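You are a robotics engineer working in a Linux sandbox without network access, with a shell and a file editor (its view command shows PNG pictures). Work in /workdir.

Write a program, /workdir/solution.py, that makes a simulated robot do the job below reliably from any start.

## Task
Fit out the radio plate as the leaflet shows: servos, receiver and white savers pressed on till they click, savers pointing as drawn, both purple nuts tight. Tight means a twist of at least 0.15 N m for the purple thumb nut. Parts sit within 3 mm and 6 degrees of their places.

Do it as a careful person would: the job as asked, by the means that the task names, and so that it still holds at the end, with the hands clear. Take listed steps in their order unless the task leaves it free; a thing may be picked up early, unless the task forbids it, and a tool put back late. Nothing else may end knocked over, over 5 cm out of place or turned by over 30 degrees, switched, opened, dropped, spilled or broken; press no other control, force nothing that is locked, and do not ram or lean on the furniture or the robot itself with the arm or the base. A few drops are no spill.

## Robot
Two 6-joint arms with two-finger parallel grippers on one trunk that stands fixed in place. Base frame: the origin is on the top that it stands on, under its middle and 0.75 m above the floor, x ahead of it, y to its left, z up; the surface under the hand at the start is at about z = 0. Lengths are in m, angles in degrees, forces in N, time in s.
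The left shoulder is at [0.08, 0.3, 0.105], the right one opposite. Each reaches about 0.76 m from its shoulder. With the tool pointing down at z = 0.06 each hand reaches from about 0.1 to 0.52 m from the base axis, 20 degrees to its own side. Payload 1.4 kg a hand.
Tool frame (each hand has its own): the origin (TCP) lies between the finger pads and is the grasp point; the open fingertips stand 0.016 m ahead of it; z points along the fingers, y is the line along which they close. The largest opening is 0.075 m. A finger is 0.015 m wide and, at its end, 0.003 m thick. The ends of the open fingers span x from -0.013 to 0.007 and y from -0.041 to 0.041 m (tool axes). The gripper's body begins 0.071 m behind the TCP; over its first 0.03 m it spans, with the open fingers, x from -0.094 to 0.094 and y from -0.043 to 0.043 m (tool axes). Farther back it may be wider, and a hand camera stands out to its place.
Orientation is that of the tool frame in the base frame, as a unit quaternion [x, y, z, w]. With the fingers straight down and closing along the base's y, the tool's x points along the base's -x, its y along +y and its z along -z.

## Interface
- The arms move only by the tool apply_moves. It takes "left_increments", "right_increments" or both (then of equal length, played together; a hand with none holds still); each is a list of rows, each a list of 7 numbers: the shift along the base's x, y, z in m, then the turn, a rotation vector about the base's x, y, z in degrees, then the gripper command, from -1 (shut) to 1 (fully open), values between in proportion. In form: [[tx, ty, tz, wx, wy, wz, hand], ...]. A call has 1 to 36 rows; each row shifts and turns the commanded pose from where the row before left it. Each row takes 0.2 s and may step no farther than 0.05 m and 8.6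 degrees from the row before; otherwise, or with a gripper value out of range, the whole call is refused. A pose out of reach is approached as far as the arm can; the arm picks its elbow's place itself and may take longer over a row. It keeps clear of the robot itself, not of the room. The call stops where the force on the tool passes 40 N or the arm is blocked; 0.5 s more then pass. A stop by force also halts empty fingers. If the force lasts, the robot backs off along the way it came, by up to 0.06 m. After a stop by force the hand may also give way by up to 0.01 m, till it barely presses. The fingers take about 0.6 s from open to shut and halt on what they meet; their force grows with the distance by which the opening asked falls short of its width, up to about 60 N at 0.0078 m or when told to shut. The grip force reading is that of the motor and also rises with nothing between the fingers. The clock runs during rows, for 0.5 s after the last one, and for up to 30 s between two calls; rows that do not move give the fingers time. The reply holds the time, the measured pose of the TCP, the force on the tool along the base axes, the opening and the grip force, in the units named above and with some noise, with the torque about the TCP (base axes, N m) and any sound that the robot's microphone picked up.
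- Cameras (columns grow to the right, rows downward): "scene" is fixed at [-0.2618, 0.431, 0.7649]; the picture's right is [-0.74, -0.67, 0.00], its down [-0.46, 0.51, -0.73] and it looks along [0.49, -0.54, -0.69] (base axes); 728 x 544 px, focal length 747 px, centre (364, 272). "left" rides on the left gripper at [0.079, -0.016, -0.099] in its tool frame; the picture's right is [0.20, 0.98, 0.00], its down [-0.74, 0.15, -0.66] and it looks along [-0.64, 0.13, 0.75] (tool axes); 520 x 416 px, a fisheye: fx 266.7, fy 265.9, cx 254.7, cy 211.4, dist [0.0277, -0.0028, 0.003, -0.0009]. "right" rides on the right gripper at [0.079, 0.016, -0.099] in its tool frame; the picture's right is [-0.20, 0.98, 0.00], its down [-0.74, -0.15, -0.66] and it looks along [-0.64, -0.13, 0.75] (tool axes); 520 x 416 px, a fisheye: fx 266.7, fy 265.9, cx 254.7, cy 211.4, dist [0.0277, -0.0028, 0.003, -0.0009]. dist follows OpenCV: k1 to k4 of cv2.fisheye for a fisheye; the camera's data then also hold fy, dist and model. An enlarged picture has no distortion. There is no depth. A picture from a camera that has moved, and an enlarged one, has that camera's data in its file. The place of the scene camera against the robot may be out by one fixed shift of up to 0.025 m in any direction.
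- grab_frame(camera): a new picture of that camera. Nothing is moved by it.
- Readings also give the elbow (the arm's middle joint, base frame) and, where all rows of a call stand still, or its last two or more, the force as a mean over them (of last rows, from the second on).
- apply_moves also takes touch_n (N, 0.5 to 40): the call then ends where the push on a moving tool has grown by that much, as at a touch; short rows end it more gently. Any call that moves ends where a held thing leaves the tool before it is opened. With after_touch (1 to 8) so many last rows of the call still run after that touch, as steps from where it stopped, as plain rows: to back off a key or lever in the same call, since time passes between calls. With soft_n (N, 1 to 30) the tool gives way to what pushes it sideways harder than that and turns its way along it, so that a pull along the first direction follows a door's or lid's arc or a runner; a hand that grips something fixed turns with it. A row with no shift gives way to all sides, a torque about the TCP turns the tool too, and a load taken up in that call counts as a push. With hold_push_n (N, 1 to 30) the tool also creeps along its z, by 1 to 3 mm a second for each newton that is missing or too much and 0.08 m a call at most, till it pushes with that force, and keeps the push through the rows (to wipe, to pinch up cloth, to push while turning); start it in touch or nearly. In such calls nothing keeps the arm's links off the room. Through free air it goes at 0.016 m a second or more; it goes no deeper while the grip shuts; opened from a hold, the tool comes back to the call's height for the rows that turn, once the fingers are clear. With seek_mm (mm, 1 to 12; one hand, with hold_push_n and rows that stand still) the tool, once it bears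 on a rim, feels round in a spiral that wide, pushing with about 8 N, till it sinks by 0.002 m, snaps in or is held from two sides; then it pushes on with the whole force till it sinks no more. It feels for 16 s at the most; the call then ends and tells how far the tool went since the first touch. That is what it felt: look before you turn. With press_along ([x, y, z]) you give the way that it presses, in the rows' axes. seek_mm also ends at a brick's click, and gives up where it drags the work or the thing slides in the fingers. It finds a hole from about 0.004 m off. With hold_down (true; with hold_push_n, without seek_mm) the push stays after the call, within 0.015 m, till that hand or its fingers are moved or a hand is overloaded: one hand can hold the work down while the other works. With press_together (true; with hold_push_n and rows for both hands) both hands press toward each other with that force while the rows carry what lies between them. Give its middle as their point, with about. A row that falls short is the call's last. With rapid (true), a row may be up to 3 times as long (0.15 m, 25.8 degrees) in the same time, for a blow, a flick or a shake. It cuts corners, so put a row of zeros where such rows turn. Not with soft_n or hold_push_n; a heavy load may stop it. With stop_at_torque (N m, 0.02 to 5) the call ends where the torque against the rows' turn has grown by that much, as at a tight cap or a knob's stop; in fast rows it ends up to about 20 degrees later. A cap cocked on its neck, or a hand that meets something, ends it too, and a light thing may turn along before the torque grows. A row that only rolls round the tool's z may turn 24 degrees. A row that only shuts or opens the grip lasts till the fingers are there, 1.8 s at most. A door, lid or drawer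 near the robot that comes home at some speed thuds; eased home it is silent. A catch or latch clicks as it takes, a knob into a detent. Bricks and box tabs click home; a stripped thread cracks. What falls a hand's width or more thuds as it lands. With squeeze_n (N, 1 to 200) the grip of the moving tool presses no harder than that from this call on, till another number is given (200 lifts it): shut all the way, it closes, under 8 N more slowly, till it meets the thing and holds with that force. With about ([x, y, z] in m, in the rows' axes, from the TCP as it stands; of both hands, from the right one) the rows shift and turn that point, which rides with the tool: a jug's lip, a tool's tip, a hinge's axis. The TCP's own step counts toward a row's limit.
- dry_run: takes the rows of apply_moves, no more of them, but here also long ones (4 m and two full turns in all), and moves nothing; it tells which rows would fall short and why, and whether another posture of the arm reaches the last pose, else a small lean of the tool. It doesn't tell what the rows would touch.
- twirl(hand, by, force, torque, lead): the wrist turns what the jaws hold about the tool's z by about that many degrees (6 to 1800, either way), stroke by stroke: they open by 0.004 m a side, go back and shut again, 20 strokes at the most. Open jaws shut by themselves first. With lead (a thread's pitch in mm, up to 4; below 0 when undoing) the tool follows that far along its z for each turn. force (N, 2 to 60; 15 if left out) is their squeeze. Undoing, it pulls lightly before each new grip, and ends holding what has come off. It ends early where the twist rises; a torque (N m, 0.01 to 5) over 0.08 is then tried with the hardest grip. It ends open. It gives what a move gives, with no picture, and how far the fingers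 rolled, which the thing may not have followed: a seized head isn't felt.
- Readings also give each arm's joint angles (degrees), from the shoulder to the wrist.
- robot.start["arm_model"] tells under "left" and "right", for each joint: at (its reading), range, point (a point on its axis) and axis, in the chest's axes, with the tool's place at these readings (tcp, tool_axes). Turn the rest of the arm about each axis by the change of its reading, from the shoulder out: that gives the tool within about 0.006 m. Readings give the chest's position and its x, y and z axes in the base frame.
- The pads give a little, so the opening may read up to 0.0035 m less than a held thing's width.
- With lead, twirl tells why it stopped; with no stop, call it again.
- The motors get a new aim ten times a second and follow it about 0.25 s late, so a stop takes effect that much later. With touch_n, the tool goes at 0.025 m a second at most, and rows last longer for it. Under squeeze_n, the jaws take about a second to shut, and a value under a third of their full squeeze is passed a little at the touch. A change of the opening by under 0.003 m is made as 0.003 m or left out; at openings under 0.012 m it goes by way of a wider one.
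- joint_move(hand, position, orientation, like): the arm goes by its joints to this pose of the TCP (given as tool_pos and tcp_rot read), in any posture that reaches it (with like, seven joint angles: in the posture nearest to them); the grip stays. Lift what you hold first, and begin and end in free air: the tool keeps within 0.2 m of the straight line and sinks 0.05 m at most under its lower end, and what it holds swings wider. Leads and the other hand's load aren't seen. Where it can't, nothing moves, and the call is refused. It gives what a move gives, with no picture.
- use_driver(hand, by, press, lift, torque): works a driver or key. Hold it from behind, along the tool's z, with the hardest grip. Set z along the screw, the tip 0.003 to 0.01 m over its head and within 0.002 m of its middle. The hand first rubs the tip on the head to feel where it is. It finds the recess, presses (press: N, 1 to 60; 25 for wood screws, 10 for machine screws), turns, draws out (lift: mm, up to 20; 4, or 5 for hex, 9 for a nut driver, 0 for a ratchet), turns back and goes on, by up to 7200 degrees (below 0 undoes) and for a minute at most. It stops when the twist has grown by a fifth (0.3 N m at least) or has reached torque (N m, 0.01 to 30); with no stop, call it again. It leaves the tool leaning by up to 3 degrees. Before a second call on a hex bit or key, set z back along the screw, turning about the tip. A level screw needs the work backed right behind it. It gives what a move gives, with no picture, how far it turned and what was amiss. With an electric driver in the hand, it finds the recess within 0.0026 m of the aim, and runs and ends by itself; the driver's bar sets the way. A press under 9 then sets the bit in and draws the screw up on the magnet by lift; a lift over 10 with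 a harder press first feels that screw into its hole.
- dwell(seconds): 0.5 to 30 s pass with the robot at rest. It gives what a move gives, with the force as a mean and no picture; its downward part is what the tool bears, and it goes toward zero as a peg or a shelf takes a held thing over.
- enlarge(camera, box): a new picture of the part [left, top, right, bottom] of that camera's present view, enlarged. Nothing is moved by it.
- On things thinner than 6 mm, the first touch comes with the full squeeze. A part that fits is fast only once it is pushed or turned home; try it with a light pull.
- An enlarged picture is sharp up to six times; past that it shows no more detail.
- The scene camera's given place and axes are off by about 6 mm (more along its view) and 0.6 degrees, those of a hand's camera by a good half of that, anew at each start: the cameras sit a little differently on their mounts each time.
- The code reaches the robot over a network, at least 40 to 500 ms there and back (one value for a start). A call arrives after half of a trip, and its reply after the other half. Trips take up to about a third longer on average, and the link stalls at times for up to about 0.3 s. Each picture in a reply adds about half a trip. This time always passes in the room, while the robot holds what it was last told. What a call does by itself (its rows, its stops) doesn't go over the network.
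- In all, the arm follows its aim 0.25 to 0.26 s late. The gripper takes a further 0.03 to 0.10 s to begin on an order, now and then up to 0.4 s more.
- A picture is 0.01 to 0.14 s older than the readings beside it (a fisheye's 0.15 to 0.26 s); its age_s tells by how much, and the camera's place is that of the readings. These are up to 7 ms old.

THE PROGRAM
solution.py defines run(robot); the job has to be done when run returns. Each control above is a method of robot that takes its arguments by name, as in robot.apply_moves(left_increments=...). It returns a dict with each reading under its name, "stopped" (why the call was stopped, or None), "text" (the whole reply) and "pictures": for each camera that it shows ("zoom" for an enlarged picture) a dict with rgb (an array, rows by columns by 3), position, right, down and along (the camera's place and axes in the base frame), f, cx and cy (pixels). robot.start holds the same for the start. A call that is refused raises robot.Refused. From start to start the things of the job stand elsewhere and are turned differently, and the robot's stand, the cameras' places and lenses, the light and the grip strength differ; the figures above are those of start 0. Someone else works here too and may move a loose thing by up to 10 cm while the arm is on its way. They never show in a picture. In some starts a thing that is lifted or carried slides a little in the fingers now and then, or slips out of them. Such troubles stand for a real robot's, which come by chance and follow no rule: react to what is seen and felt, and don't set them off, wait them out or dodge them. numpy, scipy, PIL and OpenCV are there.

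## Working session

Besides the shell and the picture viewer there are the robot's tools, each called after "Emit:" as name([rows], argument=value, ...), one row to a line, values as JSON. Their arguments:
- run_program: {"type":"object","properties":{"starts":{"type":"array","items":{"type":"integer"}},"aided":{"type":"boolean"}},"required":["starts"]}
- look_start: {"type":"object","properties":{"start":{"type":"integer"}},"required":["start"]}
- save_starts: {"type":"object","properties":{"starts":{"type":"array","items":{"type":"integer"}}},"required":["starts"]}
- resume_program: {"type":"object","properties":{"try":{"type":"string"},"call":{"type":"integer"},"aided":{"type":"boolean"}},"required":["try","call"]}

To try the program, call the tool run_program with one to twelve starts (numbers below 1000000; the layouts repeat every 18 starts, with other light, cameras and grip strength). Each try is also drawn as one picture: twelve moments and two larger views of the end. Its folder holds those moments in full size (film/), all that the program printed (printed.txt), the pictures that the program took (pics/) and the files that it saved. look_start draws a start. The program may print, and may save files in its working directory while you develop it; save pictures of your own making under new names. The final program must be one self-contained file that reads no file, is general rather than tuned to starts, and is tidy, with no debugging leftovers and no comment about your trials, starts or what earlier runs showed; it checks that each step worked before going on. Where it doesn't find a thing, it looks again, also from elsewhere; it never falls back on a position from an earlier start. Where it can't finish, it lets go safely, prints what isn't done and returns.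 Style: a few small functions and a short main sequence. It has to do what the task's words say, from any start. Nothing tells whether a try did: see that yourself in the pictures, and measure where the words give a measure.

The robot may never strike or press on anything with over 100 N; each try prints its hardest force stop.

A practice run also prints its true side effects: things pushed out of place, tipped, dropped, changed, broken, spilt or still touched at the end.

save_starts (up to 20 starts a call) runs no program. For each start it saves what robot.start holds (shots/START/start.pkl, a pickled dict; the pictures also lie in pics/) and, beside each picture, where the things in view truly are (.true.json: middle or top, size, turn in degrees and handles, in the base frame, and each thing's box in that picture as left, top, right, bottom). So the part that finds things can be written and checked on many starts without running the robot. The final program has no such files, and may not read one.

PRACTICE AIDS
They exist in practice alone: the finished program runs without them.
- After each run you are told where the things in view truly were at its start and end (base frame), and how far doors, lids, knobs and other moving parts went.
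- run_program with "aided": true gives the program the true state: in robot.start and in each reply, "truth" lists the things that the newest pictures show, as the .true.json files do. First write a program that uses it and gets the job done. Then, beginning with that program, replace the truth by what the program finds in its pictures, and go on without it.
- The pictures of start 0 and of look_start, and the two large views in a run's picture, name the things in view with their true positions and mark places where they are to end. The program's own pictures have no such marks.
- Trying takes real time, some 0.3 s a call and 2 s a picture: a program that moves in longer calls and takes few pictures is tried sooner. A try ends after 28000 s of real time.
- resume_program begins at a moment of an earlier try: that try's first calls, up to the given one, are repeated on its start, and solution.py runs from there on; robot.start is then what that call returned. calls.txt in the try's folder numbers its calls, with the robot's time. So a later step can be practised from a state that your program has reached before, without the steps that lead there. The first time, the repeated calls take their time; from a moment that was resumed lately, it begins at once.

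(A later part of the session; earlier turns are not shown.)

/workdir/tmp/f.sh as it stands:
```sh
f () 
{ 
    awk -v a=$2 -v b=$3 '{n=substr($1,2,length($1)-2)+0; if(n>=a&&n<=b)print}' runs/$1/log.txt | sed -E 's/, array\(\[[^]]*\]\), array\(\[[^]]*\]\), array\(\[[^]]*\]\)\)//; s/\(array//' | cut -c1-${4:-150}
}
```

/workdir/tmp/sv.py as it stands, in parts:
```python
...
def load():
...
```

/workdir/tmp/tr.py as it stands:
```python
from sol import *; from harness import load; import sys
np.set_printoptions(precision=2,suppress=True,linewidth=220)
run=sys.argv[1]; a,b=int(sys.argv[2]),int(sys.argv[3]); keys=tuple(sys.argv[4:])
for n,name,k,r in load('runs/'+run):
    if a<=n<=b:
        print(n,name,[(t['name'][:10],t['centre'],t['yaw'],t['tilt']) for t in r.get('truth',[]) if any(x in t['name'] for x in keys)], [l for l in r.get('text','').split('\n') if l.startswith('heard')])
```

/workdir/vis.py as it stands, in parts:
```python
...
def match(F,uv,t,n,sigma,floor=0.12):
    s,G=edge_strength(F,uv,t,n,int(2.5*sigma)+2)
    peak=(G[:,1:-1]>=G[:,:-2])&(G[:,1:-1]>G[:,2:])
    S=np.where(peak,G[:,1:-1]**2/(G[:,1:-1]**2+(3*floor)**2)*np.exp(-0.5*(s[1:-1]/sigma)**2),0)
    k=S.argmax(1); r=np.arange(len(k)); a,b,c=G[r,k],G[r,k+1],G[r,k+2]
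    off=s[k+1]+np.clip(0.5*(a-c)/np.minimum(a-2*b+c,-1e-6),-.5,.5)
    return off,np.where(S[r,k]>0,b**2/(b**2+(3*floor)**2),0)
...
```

View /workdir/runs/044_start224/film.png

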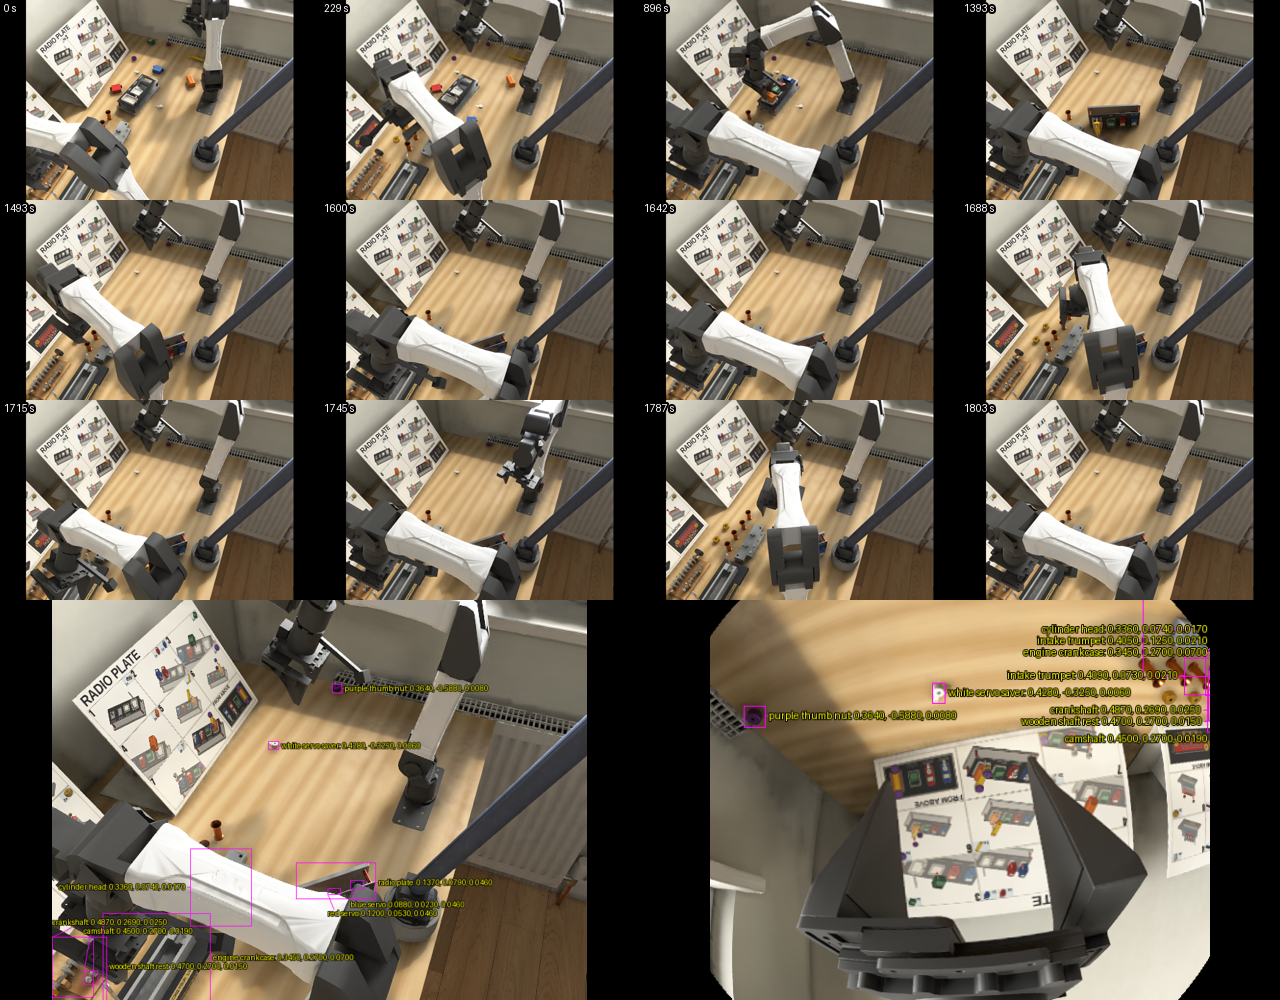

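```bash
cd /workdir; . tmp/f.sh; f 044_start224 574 660 150 | uniq; ./py tmp/tr.py 044_start224 585 660 radio purple | cut -c1-200 | awk 'NR%2==1' | head -50
```

```text
[574] PLAN purple nut right 0 [0. 0.] None
[576] loose purple nut 0.68 0.68 [-0.  -0.1  0.1  0.1  0.3 35.8]
[576] see_loose score 0.68/176 [ 477.1 -422.5    4.9] 1.1s
[578] lower 0.3688037494015625
[581] see_held score 0.61/146 [-1.3 -0.  -1.3  0.1  0.2  0.1] 1.3s
[583] see_held score 0.60/145 [-0.4 -0.   0.6 -0.2 -0.3  0. ] 1.3s
[584] see_plate score 0.78/275 ([-1.2,  1.2,  1.2,  0.2,  0.7,  0.1]) 1.5s
[584] OFF purple n [ 0.9  0.3 20.2 -0.   0.  -0.7] F [3.3, 2.5, 2.0] de 0.0
[589] see_held score 0.60/145 [-0.1  0.   0.1 -0.1 -0.1 -0. ] 1.3s
[590] see_plate score 0.77/270 ([-0.7,  0.6,  1.1,  0.1,  0.6,  0. ]) 1.7s
[590] OFF purple n [ 0.7  0.8 13.7  0.2 -0.1  0.1] F [2.0, -0.5, 1.5] de 0.0
[592] see_held score 0.61/145 [ 0.1  0.  -0.1 -0.1  0.1 -0. ] 1.3s
[593] see_plate score 0.77/271 ([-1. ,  0.4,  0.7,  0.1,  0.7,  0.1]) 1.2s
[593] OFF purple n [-0.1  0.  12.7 -0.1  0.2  0.2] F [0.1, -0.6, 2.3] de 0.0
[595] see_held score 0.59/145 [-0.2 -0.1  0.2 -0.  -0.  -0.2] 1.3s
[596] see_plate score 0.72/276 ([-2.3, -2.5,  0.6, -1.3,  1.3,  0. ]) 2.0s
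[596] OFF purple n [-1.1  0.3  6.5 -0.6 -1.2  0.1] F [1.2, -0.3, 5.1] de 0.0
[604] see_held score 0.61/145 [ 0.  -0.  -0.   0.4 -0.6 -0.1] 1.4s
[605] see_plate score 0.77/267 ([-1.5, -0.4,  0.2,  0.1,  0.6, -0.1]) 1.5s
[605] OFF purple n [ 1.4 -0.5 12.9  0.6  0.7  0.2] F [0.0, -0.5, 3.6] de -3.0
[612] see_held score 0.61/145 [-0.1 -0.1  0.2  0.2  0.  -0.1] 1.1s
[613] see_plate score 0.82/267 ([-1.6, -0.1,  0.2,  0.2,  0.6, -0.1]) 1.4s
[613] OFF purple n [ 1.   0.2 12.8 -0.4 -0.1  0.2] F [-0.2, -1.5, 2.6] de -3.0
[619] see_held score 0.63/131 [ 0.2 -0.  -0.2  0.2  0.5 -0.1] 1.4s
[620] see_plate score 0.80/269 ([-1.1,  0.7,  1.7,  0.4,  0.5, -0. ]) 1.4s
[620] OFF purple n [-0.6 -0.5 10.  -0.6  0.4  0.2] F [0.8, -0.8, 1.7] de -3.0
[622] see_held score 0.62/145 [-0.5 -0.   0.4 -0.  -0.9 -0.2] 1.3s
[623] see_plate score 0.81/272 ([-1.6,  0.6,  0. ,  0.3,  0.7, -0. ]) 1.6s
[623] OFF purple n [-0.9 -1.   7.  -0.2  0.2 -0.3] F [-0.4, 0.0, 6.4] de -3.0
[630] SETBACK something is in the way
[635] SETBACK a move was cut short
[640] SETBACK a move was cut short
[645] SETBACK a move was cut short
[651] see_held score 0.23/176 FAILED 1.7s
[656] PLAN purple nut right 0 [0. 0.] None
[658] loose purple nut 0.19 0.19 [-0.1  0.2 -0.4 -0.  -0.   7.6]
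[658] see_loose score 0.19/164 FAILED 1.1s
[658] SETBACK it does not lie as it did
585 apply_moves [('radio plat', [0.348, -0.185, 0.045], 82.0, 0), ('purple thu', [0.364, -0.588, 0.008], -172.0, 0), ('purple thu', [0.321, -0.115, 0.108], 29.0, 1)] []
587 apply_moves [('radio plat', [0.348, -0.185, 0.045], 82.0, 0), ('purple thu', [0.364, -0.588, 0.008], -172.0, 0), ('purple thu', [0.322, -0.114, 0.097], 29.0, 1)] []
589 enlarge [('radio plat', [0.348, -0.185, 0.045], 82.0, 0), ('purple thu', [0.364, -0.588, 0.008], -172.0, 0), ('purple thu', [0.322, -0.114, 0.101], 29.0, 0)] []
591 apply_moves [('radio plat', [0.348, -0.185, 0.045], 82.0, 0), ('purple thu', [0.364, -0.588, 0.008], -172.0, 0), ('purple thu', [0.323, -0.115, 0.1], 29.0, 0)] []
593 enlarge [('radio plat', [0.348, -0.185, 0.045], 82.0, 0), ('purple thu', [0.364, -0.588, 0.008], -172.0, 0), ('purple thu', [0.323, -0.115, 0.1], 29.0, 1)] []
595 enlarge [('radio plat', [0.348, -0.185, 0.045], 82.0, 0), ('purple thu', [0.364, -0.588, 0.008], -172.0, 0), ('purple thu', [0.322, -0.115, 0.092], 29.0, 0)] []
597 apply_moves [('radio plat', [0.348, -0.185, 0.045], 82.0, 0), ('purple thu', [0.364, -0.588, 0.008], -172.0, 0), ('purple thu', [0.323, -0.115, 0.098], 28.0, 0)] []
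599 apply_moves [('radio plat', [0.348, -0.185, 0.045], 82.0, 0), ('purple thu', [0.364, -0.588, 0.008], -172.0, 0), ('purple thu', [0.322, -0.112, 0.098], 28.0, 1)] []
601 apply_moves [('radio plat', [0.348, -0.185, 0.045], 82.0, 0), ('purple thu', [0.364, -0.588, 0.008], -172.0, 0), ('purple thu', [0.322, -0.111, 0.098], 28.0, 1)] []
603 apply_moves [('radio plat', [0.348, -0.185, 0.045], 82.0, 0), ('purple thu', [0.364, -0.588, 0.008], -172.0, 0), ('purple thu', [0.322, -0.112, 0.098], 28.0, 1)] []
605 enlarge [('radio plat', [0.348, -0.185, 0.045], 82.0, 0), ('purple thu', [0.364, -0.588, 0.008], -172.0, 0), ('purple thu', [0.322, -0.112, 0.098], 28.0, 1)] []
607 apply_moves [('radio plat', [0.348, -0.185, 0.045], 82.0, 0), ('purple thu', [0.364, -0.588, 0.008], -172.0, 0), ('purple thu', [0.321, -0.113, 0.098], 28.0, 0)] []
609 apply_moves [('radio plat', [0.348, -0.185, 0.045], 82.0, 0), ('purple thu', [0.364, -0.588, 0.008], -172.0, 0), ('purple thu', [0.32, -0.114, 0.098], 28.0, 0)] []
611 apply_moves [('radio plat', [0.348, -0.185, 0.045], 82.0, 0), ('purple thu', [0.364, -0.588, 0.008], -172.0, 0), ('purple thu', [0.321, -0.112, 0.098], 28.0, 0)] []
613 enlarge [('radio plat', [0.348, -0.185, 0.045], 82.0, 0), ('purple thu', [0.364, -0.588, 0.008], -172.0, 0), ('purple thu', [0.321, -0.112, 0.098], 28.0, 0)] []
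615 apply_moves [('radio plat', [0.348, -0.185, 0.045], 82.0, 0), ('purple thu', [0.364, -0.588, 0.008], -172.0, 0), ('purple thu', [0.32, -0.113, 0.098], 28.0, 0)] []
617 apply_moves [('radio plat', [0.348, -0.185, 0.045], 82.0, 0), ('purple thu', [0.364, -0.588, 0.008], -172.0, 0), ('purple thu', [0.321, -0.113, 0.098], 28.0, 0)] []
619 enlarge [('radio plat', [0.348, -0.185, 0.045], 82.0, 0), ('purple thu', [0.364, -0.588, 0.008], -172.0, 0), ('purple thu', [0.321, -0.114, 0.095], 28.0, 1)] []
621 apply_moves [('radio plat', [0.347, -0.185, 0.045], 82.0, 0), ('purple thu', [0.364, -0.588, 0.008], -172.0, 0), ('purple thu', [0.322, -0.115, 0.092], 26.0, 0)] []
623 enlarge [('radio plat', [0.347, -0.185, 0.045], 82.0, 0), ('purple thu', [0.364, -0.588, 0.008], -172.0, 0), ('purple thu', [0.322, -0.115, 0.092], 26.0, 0)] []
625 apply_moves [('radio plat', [0.345, -0.186, 0.046], 84.0, 1), ('purple thu', [0.364, -0.588, 0.008], -172.0, 0), ('purple thu', [0.318, -0.117, 0.094], 25.0, 1)] []
627 apply_moves [('radio plat', [0.345, -0.186, 0.046], 84.0, 1), ('purple thu', [0.364, -0.588, 0.008], -172.0, 0), ('purple thu', [0.317, -0.117, 0.094], 24.0, 1)] []
629 apply_moves [('radio plat', [0.344, -0.186, 0.046], 85.0, 2), ('purple thu', [0.364, -0.588, 0.008], -172.0, 0), ('purple thu', [0.316, -0.118, 0.094], 24.0, 2)] []
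631 joint_move [('radio plat', [0.343, -0.187, 0.047], 86.0, 2), ('purple thu', [0.364, -0.588, 0.008], -172.0, 0), ('purple thu', [0.315, -0.118, 0.095], 23.0, 2)] []
633 apply_moves [('radio plat', [0.336, -0.184, 0.055], 92.0, 9), ('purple thu', [0.364, -0.588, 0.008], -172.0, 0), ('purple thu', [0.307, -0.121, 0.109], 22.0, 9)] []
635 apply_moves [('radio plat', [0.263, -0.113, 0.058], 58.0, 17), ('purple thu', [0.364, -0.588, 0.008], -172.0, 0), ('purple thu', [0.258, -0.031, 0.091], -29.0, 17)] []
637 apply_moves [('radio plat', [0.27, -0.097, 0.05], 80.0, 3), ('purple thu', [0.364, -0.588, 0.008], -172.0, 0), ('purple thu', [0.244, -0.027, 0.097], -27.0, 3)] []
639 apply_moves [('radio plat', [0.287, -0.304, 0.098], -26.0, 34), ('purple thu', [0.364, -0.588, 0.008], -172.0, 0), ('purple thu', [0.322, -0.298, 0.178], -112.0, 34)] []
641 joint_move [('radio plat', [0.255, -0.114, 0.055], 51.0, 17), ('purple thu', [0.364, -0.588, 0.008], -172.0, 0), ('purple thu', [0.26, -0.033, 0.09], -29.0, 17)] []
643 apply_moves [('radio plat', [0.251, -0.101, 0.049], 65.0, 3), ('purple thu', [0.364, -0.588, 0.008], -172.0, 0), ('purple thu', [0.244, -0.026, 0.095], -28.0, 3)] []
645 apply_moves [('radio plat', [0.244, -0.108, 0.059], 42.0, 24), ('purple thu', [0.364, -0.588, 0.008], -172.0, 0), ('purple thu', [0.258, -0.026, 0.088], -28.0, 24)] []
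647 apply_moves [('radio plat', [0.243, -0.096, 0.049], 59.0, 4), ('purple thu', [0.364, -0.588, 0.008], -172.0, 0), ('purple thu', [0.244, -0.02, 0.094], -28.0, 4)] []
649 apply_moves [('radio plat', [0.284, -0.284, 0.095], -45.0, 33), ('purple thu', [0.364, -0.588, 0.008], -172.0, 0), ('purple thu', [0.319, -0.299, 0.175], -114.0, 33)] []
651 enlarge [('radio plat', [0.204, -0.042, 0.046], 35.0, 94), ('purple thu', [0.364, -0.588, 0.008], -172.0, 0), ('purple thu', [0.229, 0.035, 0.039], 4.0, 61)] []
653 joint_move [('radio plat', [0.204, -0.042, 0.046], 35.0, 94), ('purple thu', [0.364, -0.588, 0.008], -172.0, 0), ('purple thu', [0.221, 0.036, 0.012], 2.0, 59)] []
655 apply_moves [('radio plat', [0.204, -0.042, 0.046], 35.0, 94), ('purple thu', [0.364, -0.588, 0.008], -172.0, 0), ('purple thu', [0.222, 0.028, 0.009], -20.0, 19)] []
657 apply_moves [('radio plat', [0.204, -0.042, 0.046], 35.0, 94), ('purple thu', [0.364, -0.588, 0.008], -172.0, 0), ('purple thu', [0.222, 0.028, 0.009], -20.0, 19)] []
659 apply_moves [('radio plat', [0.204, -0.042, 0.046], 35.0, 94), ('purple thu', [0.364, -0.588, 0.008], -172.0, 0), ('purple thu', [0.222, 0.028, 0.009], -20.0, 19)] []
```

```bash
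cd /workdir; cat > tmp/nuth.py <<'EOF'
from sol import *; from harness import load; import sys,pickle,glob,re
np.set_printoptions(precision=1,suppress=True,linewidth=220)
key,name_,z0=sys.argv[1],sys.argv[2],float(sys.argv[3])
for d in sorted(sum((glob.glob('runs/%s_start*'%r) for r in sys.argv[4:]),[])):
    if not glob.glob(d+'/ck_1.pkl'): continue
    b=pickle.load(open(d+'/ck_1.pkl','rb')); offs={}; side=None
    for l in open(d+'/log.txt'):
        m=re.match(r'\[(\d+)\] PLAN \S+ \S+ (\S+)',l)
        if m: side=m[2]
        m=re.match(r'\[(\d+)\] OFF %s\S* \S* ?\[(.*?)\] F \[.*, (\S+)\] de (\S+)'%key,l)
        if m: offs[int(m[1])]=(np.array(m[2].split(),float),float(m[3]),float(m[4]),side)
    last={}; prev=None; out=[]; tr=None
    for n,name,k,r in load(d):
        for s in ('left','right'):
            if s+'_tool_pos' in r: last[s]=r[s+'_tool_pos'][2]*1e3
        if n in offs:
            o,F,de,side=offs[n]; zs=[t['centre'][2]*1e3-z0 for t in r.get('truth',[]) if t['name'].startswith(name_) and t['centre'][2]>.03]
            if prev is not None and n-prev[0]==3 and prev[1][2]-o[2]>1 and o[2]<prev[1][2]-1 and (F>2.8 or prev[1][2]-o[2]>5) and prev[1][2]<z0 and prev[3] and zs:
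                out.append('cam %.1f dr %.1f true %s F %.0f'%(o[2],prev[1][2]-prev[2]+last[side],'%.0f'%max(zs),F))
            prev=(n,o,last[side],True)
    print(d[5:],' | '.join(out))
EOF
./py tmp/nuth.py purple purple 88 037 038 041 044 | cut -c1-250
```

```text
037_start73 cam 6.2 dr 5.3 true 4 F 5 | cam 5.6 dr 4.8 true 4 F 6
037_start74 cam 5.8 dr 5.5 true 4 F 6 | cam 6.2 dr 5.7 true 4 F 8
037_start77 cam 5.5 dr 5.5 true 4 F 3 | cam 5.6 dr 5.3 true 4 F 6
037_start80 
037_start82 cam 4.4 dr 4.5 true 4 F 6 | cam 5.5 dr 4.8 true 4 F 7
037_start83 cam 4.8 dr 4.8 true 4 F 5 | cam 5.3 dr 5.3 true 4 F 6
037_start84 cam 5.0 dr 5.1 true 4 F 8 | cam 5.9 dr 5.5 true 4 F 8
037_start85 
037_start86 cam 4.7 dr 4.5 true 4 F 6 | cam 5.9 dr 5.6 true 4 F 6
037_start87 
037_start88 cam 5.4 dr 4.9 true 4 F 6 | cam 5.2 dr 5.4 true 4 F 5
037_start89 cam 6.3 dr 5.7 true 4 F 7 | cam 5.0 dr 5.2 true 4 F 5
038_start73 cam 5.1 dr 5.0 true 4 F 6 | cam 5.6 dr 5.7 true 4 F 6
038_start80 cam 5.6 dr 5.5 true 4 F 6 | cam 5.2 dr 5.1 true 4 F 5
038_start82 cam 4.9 dr 4.7 true 4 F 6 | cam 6.1 dr 5.8 true 4 F 6
038_start85 cam 4.3 dr 4.2 true 4 F 3 | cam 6.2 dr 5.9 true 4 F 6
038_start86 cam 5.1 dr 5.0 true 4 F 5 | cam 11.2 dr 11.2 true 10 F 11 | cam 4.3 dr 4.0 true 4 F 6
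038_start87 cam 6.2 dr 5.8 true 4 F 4 | cam 5.9 dr 5.8 true 4 F 6
038_start90 cam 6.0 dr 5.7 true 4 F 6 | cam 5.1 dr 5.3 true 4 F 4
038_start93 cam 7.2 dr 5.8 true 4 F 7 | cam 8.8 dr 8.6 true 4 F 8 | cam 8.7 dr 7.8 true 4 F 9 | cam 9.1 dr 8.4 true 4 F 10 | cam 8.9 dr 8.4 true 4 F 9 | cam 4.6 dr 4.1 true 4 F 5 | cam 5.2 dr 5.2 true 4 F 3
038_start94 cam 5.6 dr 5.2 true 4 F 5 | cam 6.1 dr 6.4 true 4 F 8
038_start96 cam 5.1 dr 4.5 true 4 F 4 | cam 4.6 dr 5.9 true 4 F 6
038_start97 cam 5.5 dr 4.7 true 4 F 5 | cam 4.7 dr 5.7 true 4 F 6
038_start99 cam 5.3 dr 5.2 true 4 F 6 | cam 5.7 dr 5.3 true 4 F 4
041_start206 cam 5.4 dr 4.7 true 4 F 6 | cam 4.8 dr 5.0 true 4 F 7
041_start208 cam 5.1 dr 5.2 true 4 F 6 | cam 4.5 dr 5.1 true 4 F 2
041_start209 cam 4.7 dr 4.5 true 4 F 6 | cam 5.8 dr 4.9 true 4 F 7
041_start214 cam 6.0 dr 6.6 true 4 F 4 | cam 5.3 dr 5.4 true 4 F 6
041_start219 cam 6.2 dr 6.1 true 4 F 6 | cam 5.6 dr 5.7 true 4 F 4
041_start220 cam 4.5 dr 4.7 true 4 F 6 | cam 5.3 dr 5.3 true 4 F 7
041_start221 cam 4.6 dr 4.5 true 4 F 5 | cam 4.6 dr 4.8 true 4 F 4
041_start223 cam 5.6 dr 5.4 true 4 F 7 | cam 6.1 dr 5.8 true 4 F 6
041_start224 cam 4.5 dr 4.5 true 4 F 5 | cam 5.1 dr 4.7 true 4 F 5
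041_start225 cam 6.5 dr 6.2 true 4 F 8 | cam 5.4 dr 5.0 true 4 F 5
041_start229 cam 4.9 dr 5.1 true 4 F 5 | cam 6.4 dr 5.3 true 4 F 6
041_start231 cam 7.3 dr 6.1 true 4 F 7 | cam 8.4 dr 7.5 true 4 F 10 | cam 8.6 dr 7.4 true 4 F 10 | cam 9.2 dr 8.5 true 4 F 9 | cam 7.1 dr 6.8 true 4 F 8 | cam 8.2 dr 7.3 true 4 F 10 | cam 5.2 dr 4.1 true 4 F 4 | cam 5.6 dr 5.5 true 4 F 6
044_start219 cam 5.6 dr 5.3 true 4 F 7 | cam 5.6 dr 5.7 true 4 F 3
044_start221 cam 6.9 dr 7.2 true 6 F 1 | cam 6.2 dr 6.9 true 4 F 4 | cam 5.1 dr 4.8 true 4 F 5
044_start224 cam 6.5 dr 5.1 true 4 F 5 | cam 7.0 dr 5.7 true 4 F 6
044_start231 cam 7.4 dr 6.9 true 4 F 7 | cam 9.4 dr 9.0 true 4 F 12 | cam 6.0 dr 7.2 true 4 F 7 | cam 6.0 dr 6.0 true 4 F 7
044_start234 cam 5.6 dr 6.1 true 4 F 7 | cam 5.5 dr 5.5 true 4 F 8
044_start235 cam 5.5 dr 4.5 true 4 F 4 | cam 6.4 dr 5.8 true 4 F 6
044_start237 cam 6.1 dr 6.0 true 4 F 5 | cam 5.5 dr 5.8 true 4 F 3
044_start239 cam 5.0 dr 4.9 true 4 F 5 | cam 5.9 dr 5.4 true 4 F 7
044_start245 cam 4.4 dr 4.3 true 4 F 4 | cam 5.2 dr 4.9 true 4 F 4
044_start246 cam 5.9 dr 5.6 true 4 F 7 | cam 5.2 dr 5.0 true 4 F 6
044_start247 cam 4.8 dr 4.4 true 4 F 5 | cam 6.6 dr 5.7 true 4 F 9 | cam 5.3 dr 4.2 true 4 F 7
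044_start251 cam 5.0 dr 4.9 true 4 F 4 | cam 4.8 dr 4.7 true 4 F 5
```

```bash
cd /workdir; . tmp/f.sh; f 044_start224 50 82 130 | uniq | grep -v identify; ./py tmp/tr.py 044_start224 56 76 blue white | cut -c1-200; f 044_start224 191 235 130 | uniq | grep -v "identify"; ./py tmp/tr.py 044_start224 199 234 red | cut -c1-200 | uniq -f2
```

```text
[50] PLAN blue servo right 0 [0. 0.] [261.3 -74.3  10. ]
[52] loose blue servo 0.80 0.79 [-0.  -0.   0.   0.1 -0.   0. ]
[52] see_loose score 0.80/390 [ 334.6 -390.5    9.9] 2.1s
[54] lower -0.3266921388676222
[57] see_held score 0.74/362 [-2.5 -0.1  0.5 -0.2  0.6  0.2] 1.7s
[59] see_held score 0.72/362 [-0.1 -0.1  0.5 -0.   0.9  0.1] 1.4s
[65] PLAN blue servo right -45 [0. 0.] [220.  20.   0.]
[67] loose blue servo 0.43 0.46 [-28.3  -8.5  -2.3 -41.1 174.4   0.9]
[67] see_loose score 0.46/286 FAILED 3.0s
[67] SETBACK it does not lie as it did
[73] PLAN blue servo right 0 [0. 0.] [214.3  41.3  10. ]
[75] loose blue servo 0.57 0.81 [ 37.   10.1   0.1 -47.6 173.4  -0.5]
[75] see_loose score 0.81/313 FAILED 2.2s
[75] SETBACK it does not lie as it did
[81] PLAN blue servo left 40 [0. 0.] [180. -40.   0.]
56 apply_moves [('blue servo', [0.337, -0.376, 0.039], 47.0, 90), ('white serv', [0.428, -0.325, 0.006], 67.0, 0), ('white serv', [0.245, -0.164, 0.006], 92.0, 0)] []
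57 enlarge [('blue servo', [0.337, -0.376, 0.039], 49.0, 90), ('white serv', [0.428, -0.325, 0.006], 67.0, 0), ('white serv', [0.245, -0.164, 0.006], 92.0, 0)] []
58 apply_moves [('blue servo', [0.238, -0.071, 0.037], 77.0, 90), ('white serv', [0.428, -0.325, 0.006], 67.0, 0), ('white serv', [0.245, -0.164, 0.006], 92.0, 0)] []
59 enlarge [('blue servo', [0.238, -0.071, 0.037], 77.0, 90), ('white serv', [0.428, -0.325, 0.006], 67.0, 0), ('white serv', [0.245, -0.164, 0.006], 92.0, 0)] []
60 apply_moves [('blue servo', [0.24, -0.073, 0.014], 174.0, 91), ('white serv', [0.428, -0.325, 0.006], 67.0, 0), ('white serv', [0.245, -0.164, 0.006], 92.0, 0)] []
61 apply_moves [('blue servo', [0.238, -0.072, 0.01], 178.0, 91), ('white serv', [0.428, -0.325, 0.006], 67.0, 0), ('white serv', [0.245, -0.164, 0.006], 92.0, 0)] []
62 joint_move [('blue servo', [0.238, -0.072, 0.01], 177.0, 91), ('white serv', [0.428, -0.325, 0.006], 67.0, 0), ('white serv', [0.245, -0.164, 0.006], 92.0, 0)] []
63 apply_moves [('blue servo', [0.238, -0.072, 0.01], -54.0, 90), ('white serv', [0.428, -0.325, 0.006], 67.0, 0), ('white serv', [0.245, -0.164, 0.006], 92.0, 0)] []
64 apply_moves [('blue servo', [0.238, -0.072, 0.01], -54.0, 90), ('white serv', [0.428, -0.325, 0.006], 67.0, 0), ('white serv', [0.245, -0.164, 0.006], 92.0, 0)] []
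65 grab_frame [('blue servo', [0.238, -0.072, 0.01], -54.0, 90), ('white serv', [0.428, -0.325, 0.006], 67.0, 0), ('white serv', [0.245, -0.164, 0.006], 92.0, 0)] []
66 apply_moves [('blue servo', [0.238, -0.072, 0.01], -54.0, 90), ('white serv', [0.428, -0.325, 0.006], 67.0, 0), ('white serv', [0.245, -0.164, 0.006], 92.0, 0)] []
67 enlarge [('blue servo', [0.238, -0.072, 0.01], -54.0, 90), ('white serv', [0.428, -0.325, 0.006], 67.0, 0), ('white serv', [0.245, -0.164, 0.006], 92.0, 0)] []
68 apply_moves [('blue servo', [0.238, -0.072, 0.01], -54.0, 90), ('white serv', [0.428, -0.325, 0.006], 67.0, 0), ('white serv', [0.245, -0.164, 0.006], 92.0, 0)] []
69 joint_move [('blue servo', [0.238, -0.072, 0.01], -54.0, 90), ('white serv', [0.428, -0.325, 0.006], 67.0, 0), ('white serv', [0.245, -0.164, 0.006], 92.0, 0)] []
70 apply_moves [('blue servo', [0.238, -0.072, 0.01], -54.0, 90), ('white serv', [0.428, -0.325, 0.006], 67.0, 0), ('white serv', [0.245, -0.164, 0.006], 92.0, 0)] []
71 apply_moves [('blue servo', [0.238, -0.072, 0.01], -54.0, 90), ('white serv', [0.428, -0.325, 0.006], 67.0, 0), ('white serv', [0.245, -0.164, 0.006], 92.0, 0)] []
72 apply_moves [('blue servo', [0.238, -0.072, 0.01], -54.0, 90), ('white serv', [0.428, -0.325, 0.006], 67.0, 0), ('white serv', [0.245, -0.164, 0.006], 92.0, 0)] []
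73 grab_frame [('blue servo', [0.238, -0.072, 0.01], -54.0, 90), ('white serv', [0.428, -0.325, 0.006], 67.0, 0), ('white serv', [0.245, -0.164, 0.006], 92.0, 0)] []
74 apply_moves [('blue servo', [0.238, -0.072, 0.01], -54.0, 90), ('white serv', [0.428, -0.325, 0.006], 67.0, 0), ('white serv', [0.245, -0.164, 0.006], 92.0, 0)] []
75 enlarge [('blue servo', [0.238, -0.072, 0.01], -54.0, 90), ('white serv', [0.428, -0.325, 0.006], 67.0, 0), ('white serv', [0.245, -0.164, 0.006], 92.0, 0)] []
76 apply_moves [('blue servo', [0.238, -0.072, 0.01], -54.0, 90), ('white serv', [0.428, -0.325, 0.006], 67.0, 0), ('white serv', [0.245, -0.164, 0.006], 92.0, 0)] []
[191] PLAN red servo right 0 [0. 0.] [185.7 121.3  10. ]
[193] loose red servo 0.82 0.82 [ 0.  0.  0. -0.  0. -0.]
[193] see_loose score 0.82/314 [ 461.4 -197.5   10.1] 2.0s
[197] lower -0.7676716860569692
[200] see_held score 0.81/193 [ 0.1  0.1  1.   0.3  0.7 -0.6] 1.1s
[202] see_held score 0.80/193 [ 0.1  0.1 -0.3  0.1  0.5  0.1] 1.1s
[208] PLAN red servo right -45 [0. 0.] [ 380. -500.    0.]
[210] loose red servo 0.20 0.24 [-18.2 -34.3  -2.5   0.6   0.  119.9]
[210] see_loose score 0.24/271 FAILED 1.6s
[210] SETBACK it does not lie as it did
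[220] PLAN red servo right -40 [0. 0.] [ 380. -500.    0.]
[222] loose red servo 0.21 0.27 [-11.    2.5   0.1  -0.1   0.1  14.6]
[222] see_loose score 0.27/377 FAILED 1.6s
[222] SETBACK it does not lie as it did
[232] PLAN red servo right 0 [0. 0.] [160.9 -51.   10. ]
[234] loose red servo 0.82 0.82 [ 0. -0. -0.  0. -0. -0.]
[234] see_loose score 0.82/313 [182.3  99.7  16. ] 2.3s
199 apply_moves [('red servo', [0.461, -0.186, 0.033], 52.0, 90)] []
201 apply_moves [('red servo', [0.176, 0.106, 0.031], 109.0, 89)] []
203 apply_moves [('red servo', [0.181, 0.105, 0.01], 145.0, 90)] []
204 apply_moves [('red servo', [0.181, 0.106, 0.01], 150.0, 90)] []
205 joint_move [('red servo', [0.18, 0.106, 0.01], 152.0, 90)] []
206 apply_moves [('red servo', [0.18, 0.106, 0.01], 7.0, 90)] []
```

```bash
cd /workdir; . tmp/f.sh; f 044_start224 364 545 130 | uniq | grep -v "identify" | grep -v see_plate | awk 'NR<26 || NR>84'; ./py tmp/tr.py 044_start224 376 400 radio orange | cut -c1-200 | uniq -f2
```

```text
[364] PLAN orange battery right 0 [0. 0.] None
[366] loose orange battery 0.52 0.52 [0. 0. 0. 0. 0. 0.]
[366] see_loose score 0.52/180 [183.4 100.1  13.2] 1.3s
[370] lower 0.9979727357563584
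[373] see_held score 0.70/134 [ 4.2 -0.1 -7.2 -0.2 -0.3  0.1] 1.1s
[375] see_held score 0.77/128 [ 0.8  0.2 -0.9 -0.5  2.  -0.1] 1.3s
[376] OFF orange b [ 1.  -2.6 52.8  2.4  0.  -0.2] F [1.9, 0.8, -1.5] de 0.0
[380] see_held score 0.73/125 [ 0.1 -0.  -0.  -0.1  0.3 -0. ] 1.4s
[381] OFF orange b [-2.7 -0.5 12.4  0.6 -0.  -0.2] F [0.8, 0.2, 0.3] de 0.0
[383] see_held score 0.71/123 [ 0.4  0.1 -0.4  0.1  0.9  0.3] 1.4s
[384] OFF orange b [-0.4  0.6 11.5  1.2  0.1 -0.3] F [-0.2, -1.6, 0.8] de 0.0
[386] see_held score 0.76/104 [ 0.7  0.  -0.5  0.2 -0.4  0. ] 1.3s
[387] OFF orange b [-0.1  1.1  7.2  0.7  0.3 -0.3] F [2.0, -0.8, 5.6] de 0.0
[390] see_held score 0.77/130 [-0.4 -0.1  0.2  0.5  1.1  0.1] 1.3s
[391] OFF orange b [ 0.1 -0.7 11.   1.1  0.6  0.1] F [0.7, -0.3, 0.5] de -2.1
[393] see_held score 0.74/127 [ 0.2 -0.1 -0.2  0.2  0.5  0.2] 1.3s
[394] OFF orange b [ 0.1 -0.3 10.   1.5  0.8 -0.1] F [1.9, 0.8, 8.6] de -2.1
[397] see_held score 0.74/132 [-0.4 -0.   0.4 -0.2 -0.9 -0.3] 1.4s
[398] OFF orange b [-0.1 -0.3 12.  -1.4 -0.3  0. ] F [1.1, -1.8, 0.3] de -0.9
[400] see_held score 0.79/111 [ 0.1  0.  -0.1  0.1  0.5  0.1] 1.4s
[401] OFF orange b [-0.5  0.5  7.1 -0.8 -0.  -0.1] F [1.5, 0.7, 7.0] de -0.9
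[405] see_held score 0.78/130 [ 0.  -0.  -0.   0.  -0.1 -0. ] 1.4s
[406] OFF orange b [ 0.2 -0.2 11.9  0.3 -0.2  0.1] F [1.8, -0.6, 0.7] de -3.0
[408] see_held score 0.77/113 [ 0.1 -0.1 -0.1  0.2  0.2  0. ] 1.3s
[409] OFF orange b [-1.   1.7  8.8  0.8  0.2  0. ] F [2.1, 0.1, 8.8] de -3.0
[536] press 4 [-0.1 -0.  -0.2 -0.1  0.  -0. ] [1.3, -1.9, 6.2]
[537] see_held score 0.78/77 [ 0.  -0.  -0.1  0.2  0.1  0. ] 1.6s
[538] OFF orange b [ 0.4  0.4  1.4 -0.3  0.  -0.3] F [1.3, -1.9, 6.2] de 0.0
[542] placed [-2.3  1.   2.2 -0.   1.1  0. ] 1.7009968334020942
[542] see_placed score 0.73/355  3.0s
[542] CHECKPOINT 5
[542] STEP 6 t 1097.7
[543] PLAN yellow bar right 0 [0. 0.] None
[545] loose yellow bar 0.70 0.70 [-0.  0.  0. -0.  0.  0.]
[545] see_loose score 0.70/238 [ 183.4 -546.2    2.8] 1.1s
376 enlarge [('radio plat', [0.348, -0.185, 0.045], 82.0, 0), ('orange bat', [0.359, -0.119, 0.11], -99.0, 1)] []
377 apply_moves [('radio plat', [0.348, -0.185, 0.045], 82.0, 0), ('orange bat', [0.357, -0.122, 0.076], -98.0, 1)] []
378 apply_moves [('radio plat', [0.348, -0.185, 0.045], 82.0, 0), ('orange bat', [0.357, -0.122, 0.069], -98.0, 2)] []
379 apply_moves [('radio plat', [0.348, -0.185, 0.045], 82.0, 0), ('orange bat', [0.357, -0.122, 0.07], -99.0, 2)] []
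382 apply_moves [('radio plat', [0.348, -0.185, 0.045], 82.0, 0), ('orange bat', [0.356, -0.12, 0.068], -98.0, 2)] []
385 apply_moves [('radio plat', [0.348, -0.185, 0.045], 82.0, 0), ('orange bat', [0.356, -0.12, 0.063], -98.0, 2)] []
388 apply_moves [('radio plat', [0.348, -0.185, 0.045], 82.0, 0), ('orange bat', [0.356, -0.119, 0.069], -98.0, 2)] []
389 apply_moves [('radio plat', [0.348, -0.185, 0.045], 82.0, 0), ('orange bat', [0.359, -0.12, 0.066], -98.0, 3)] []
392 apply_moves [('radio plat', [0.348, -0.185, 0.045], 82.0, 0), ('orange bat', [0.359, -0.12, 0.065], -98.0, 3)] []
395 apply_moves [('radio plat', [0.348, -0.185, 0.045], 82.0, 0), ('orange bat', [0.361, -0.119, 0.07], -98.0, 3)] []
396 apply_moves [('radio plat', [0.348, -0.185, 0.045], 82.0, 0), ('orange bat', [0.358, -0.12, 0.068], -98.0, 4)] []
399 apply_moves [('radio plat', [0.348, -0.185, 0.045], 82.0, 0), ('orange bat', [0.357, -0.12, 0.063], -98.0, 4)] []
```

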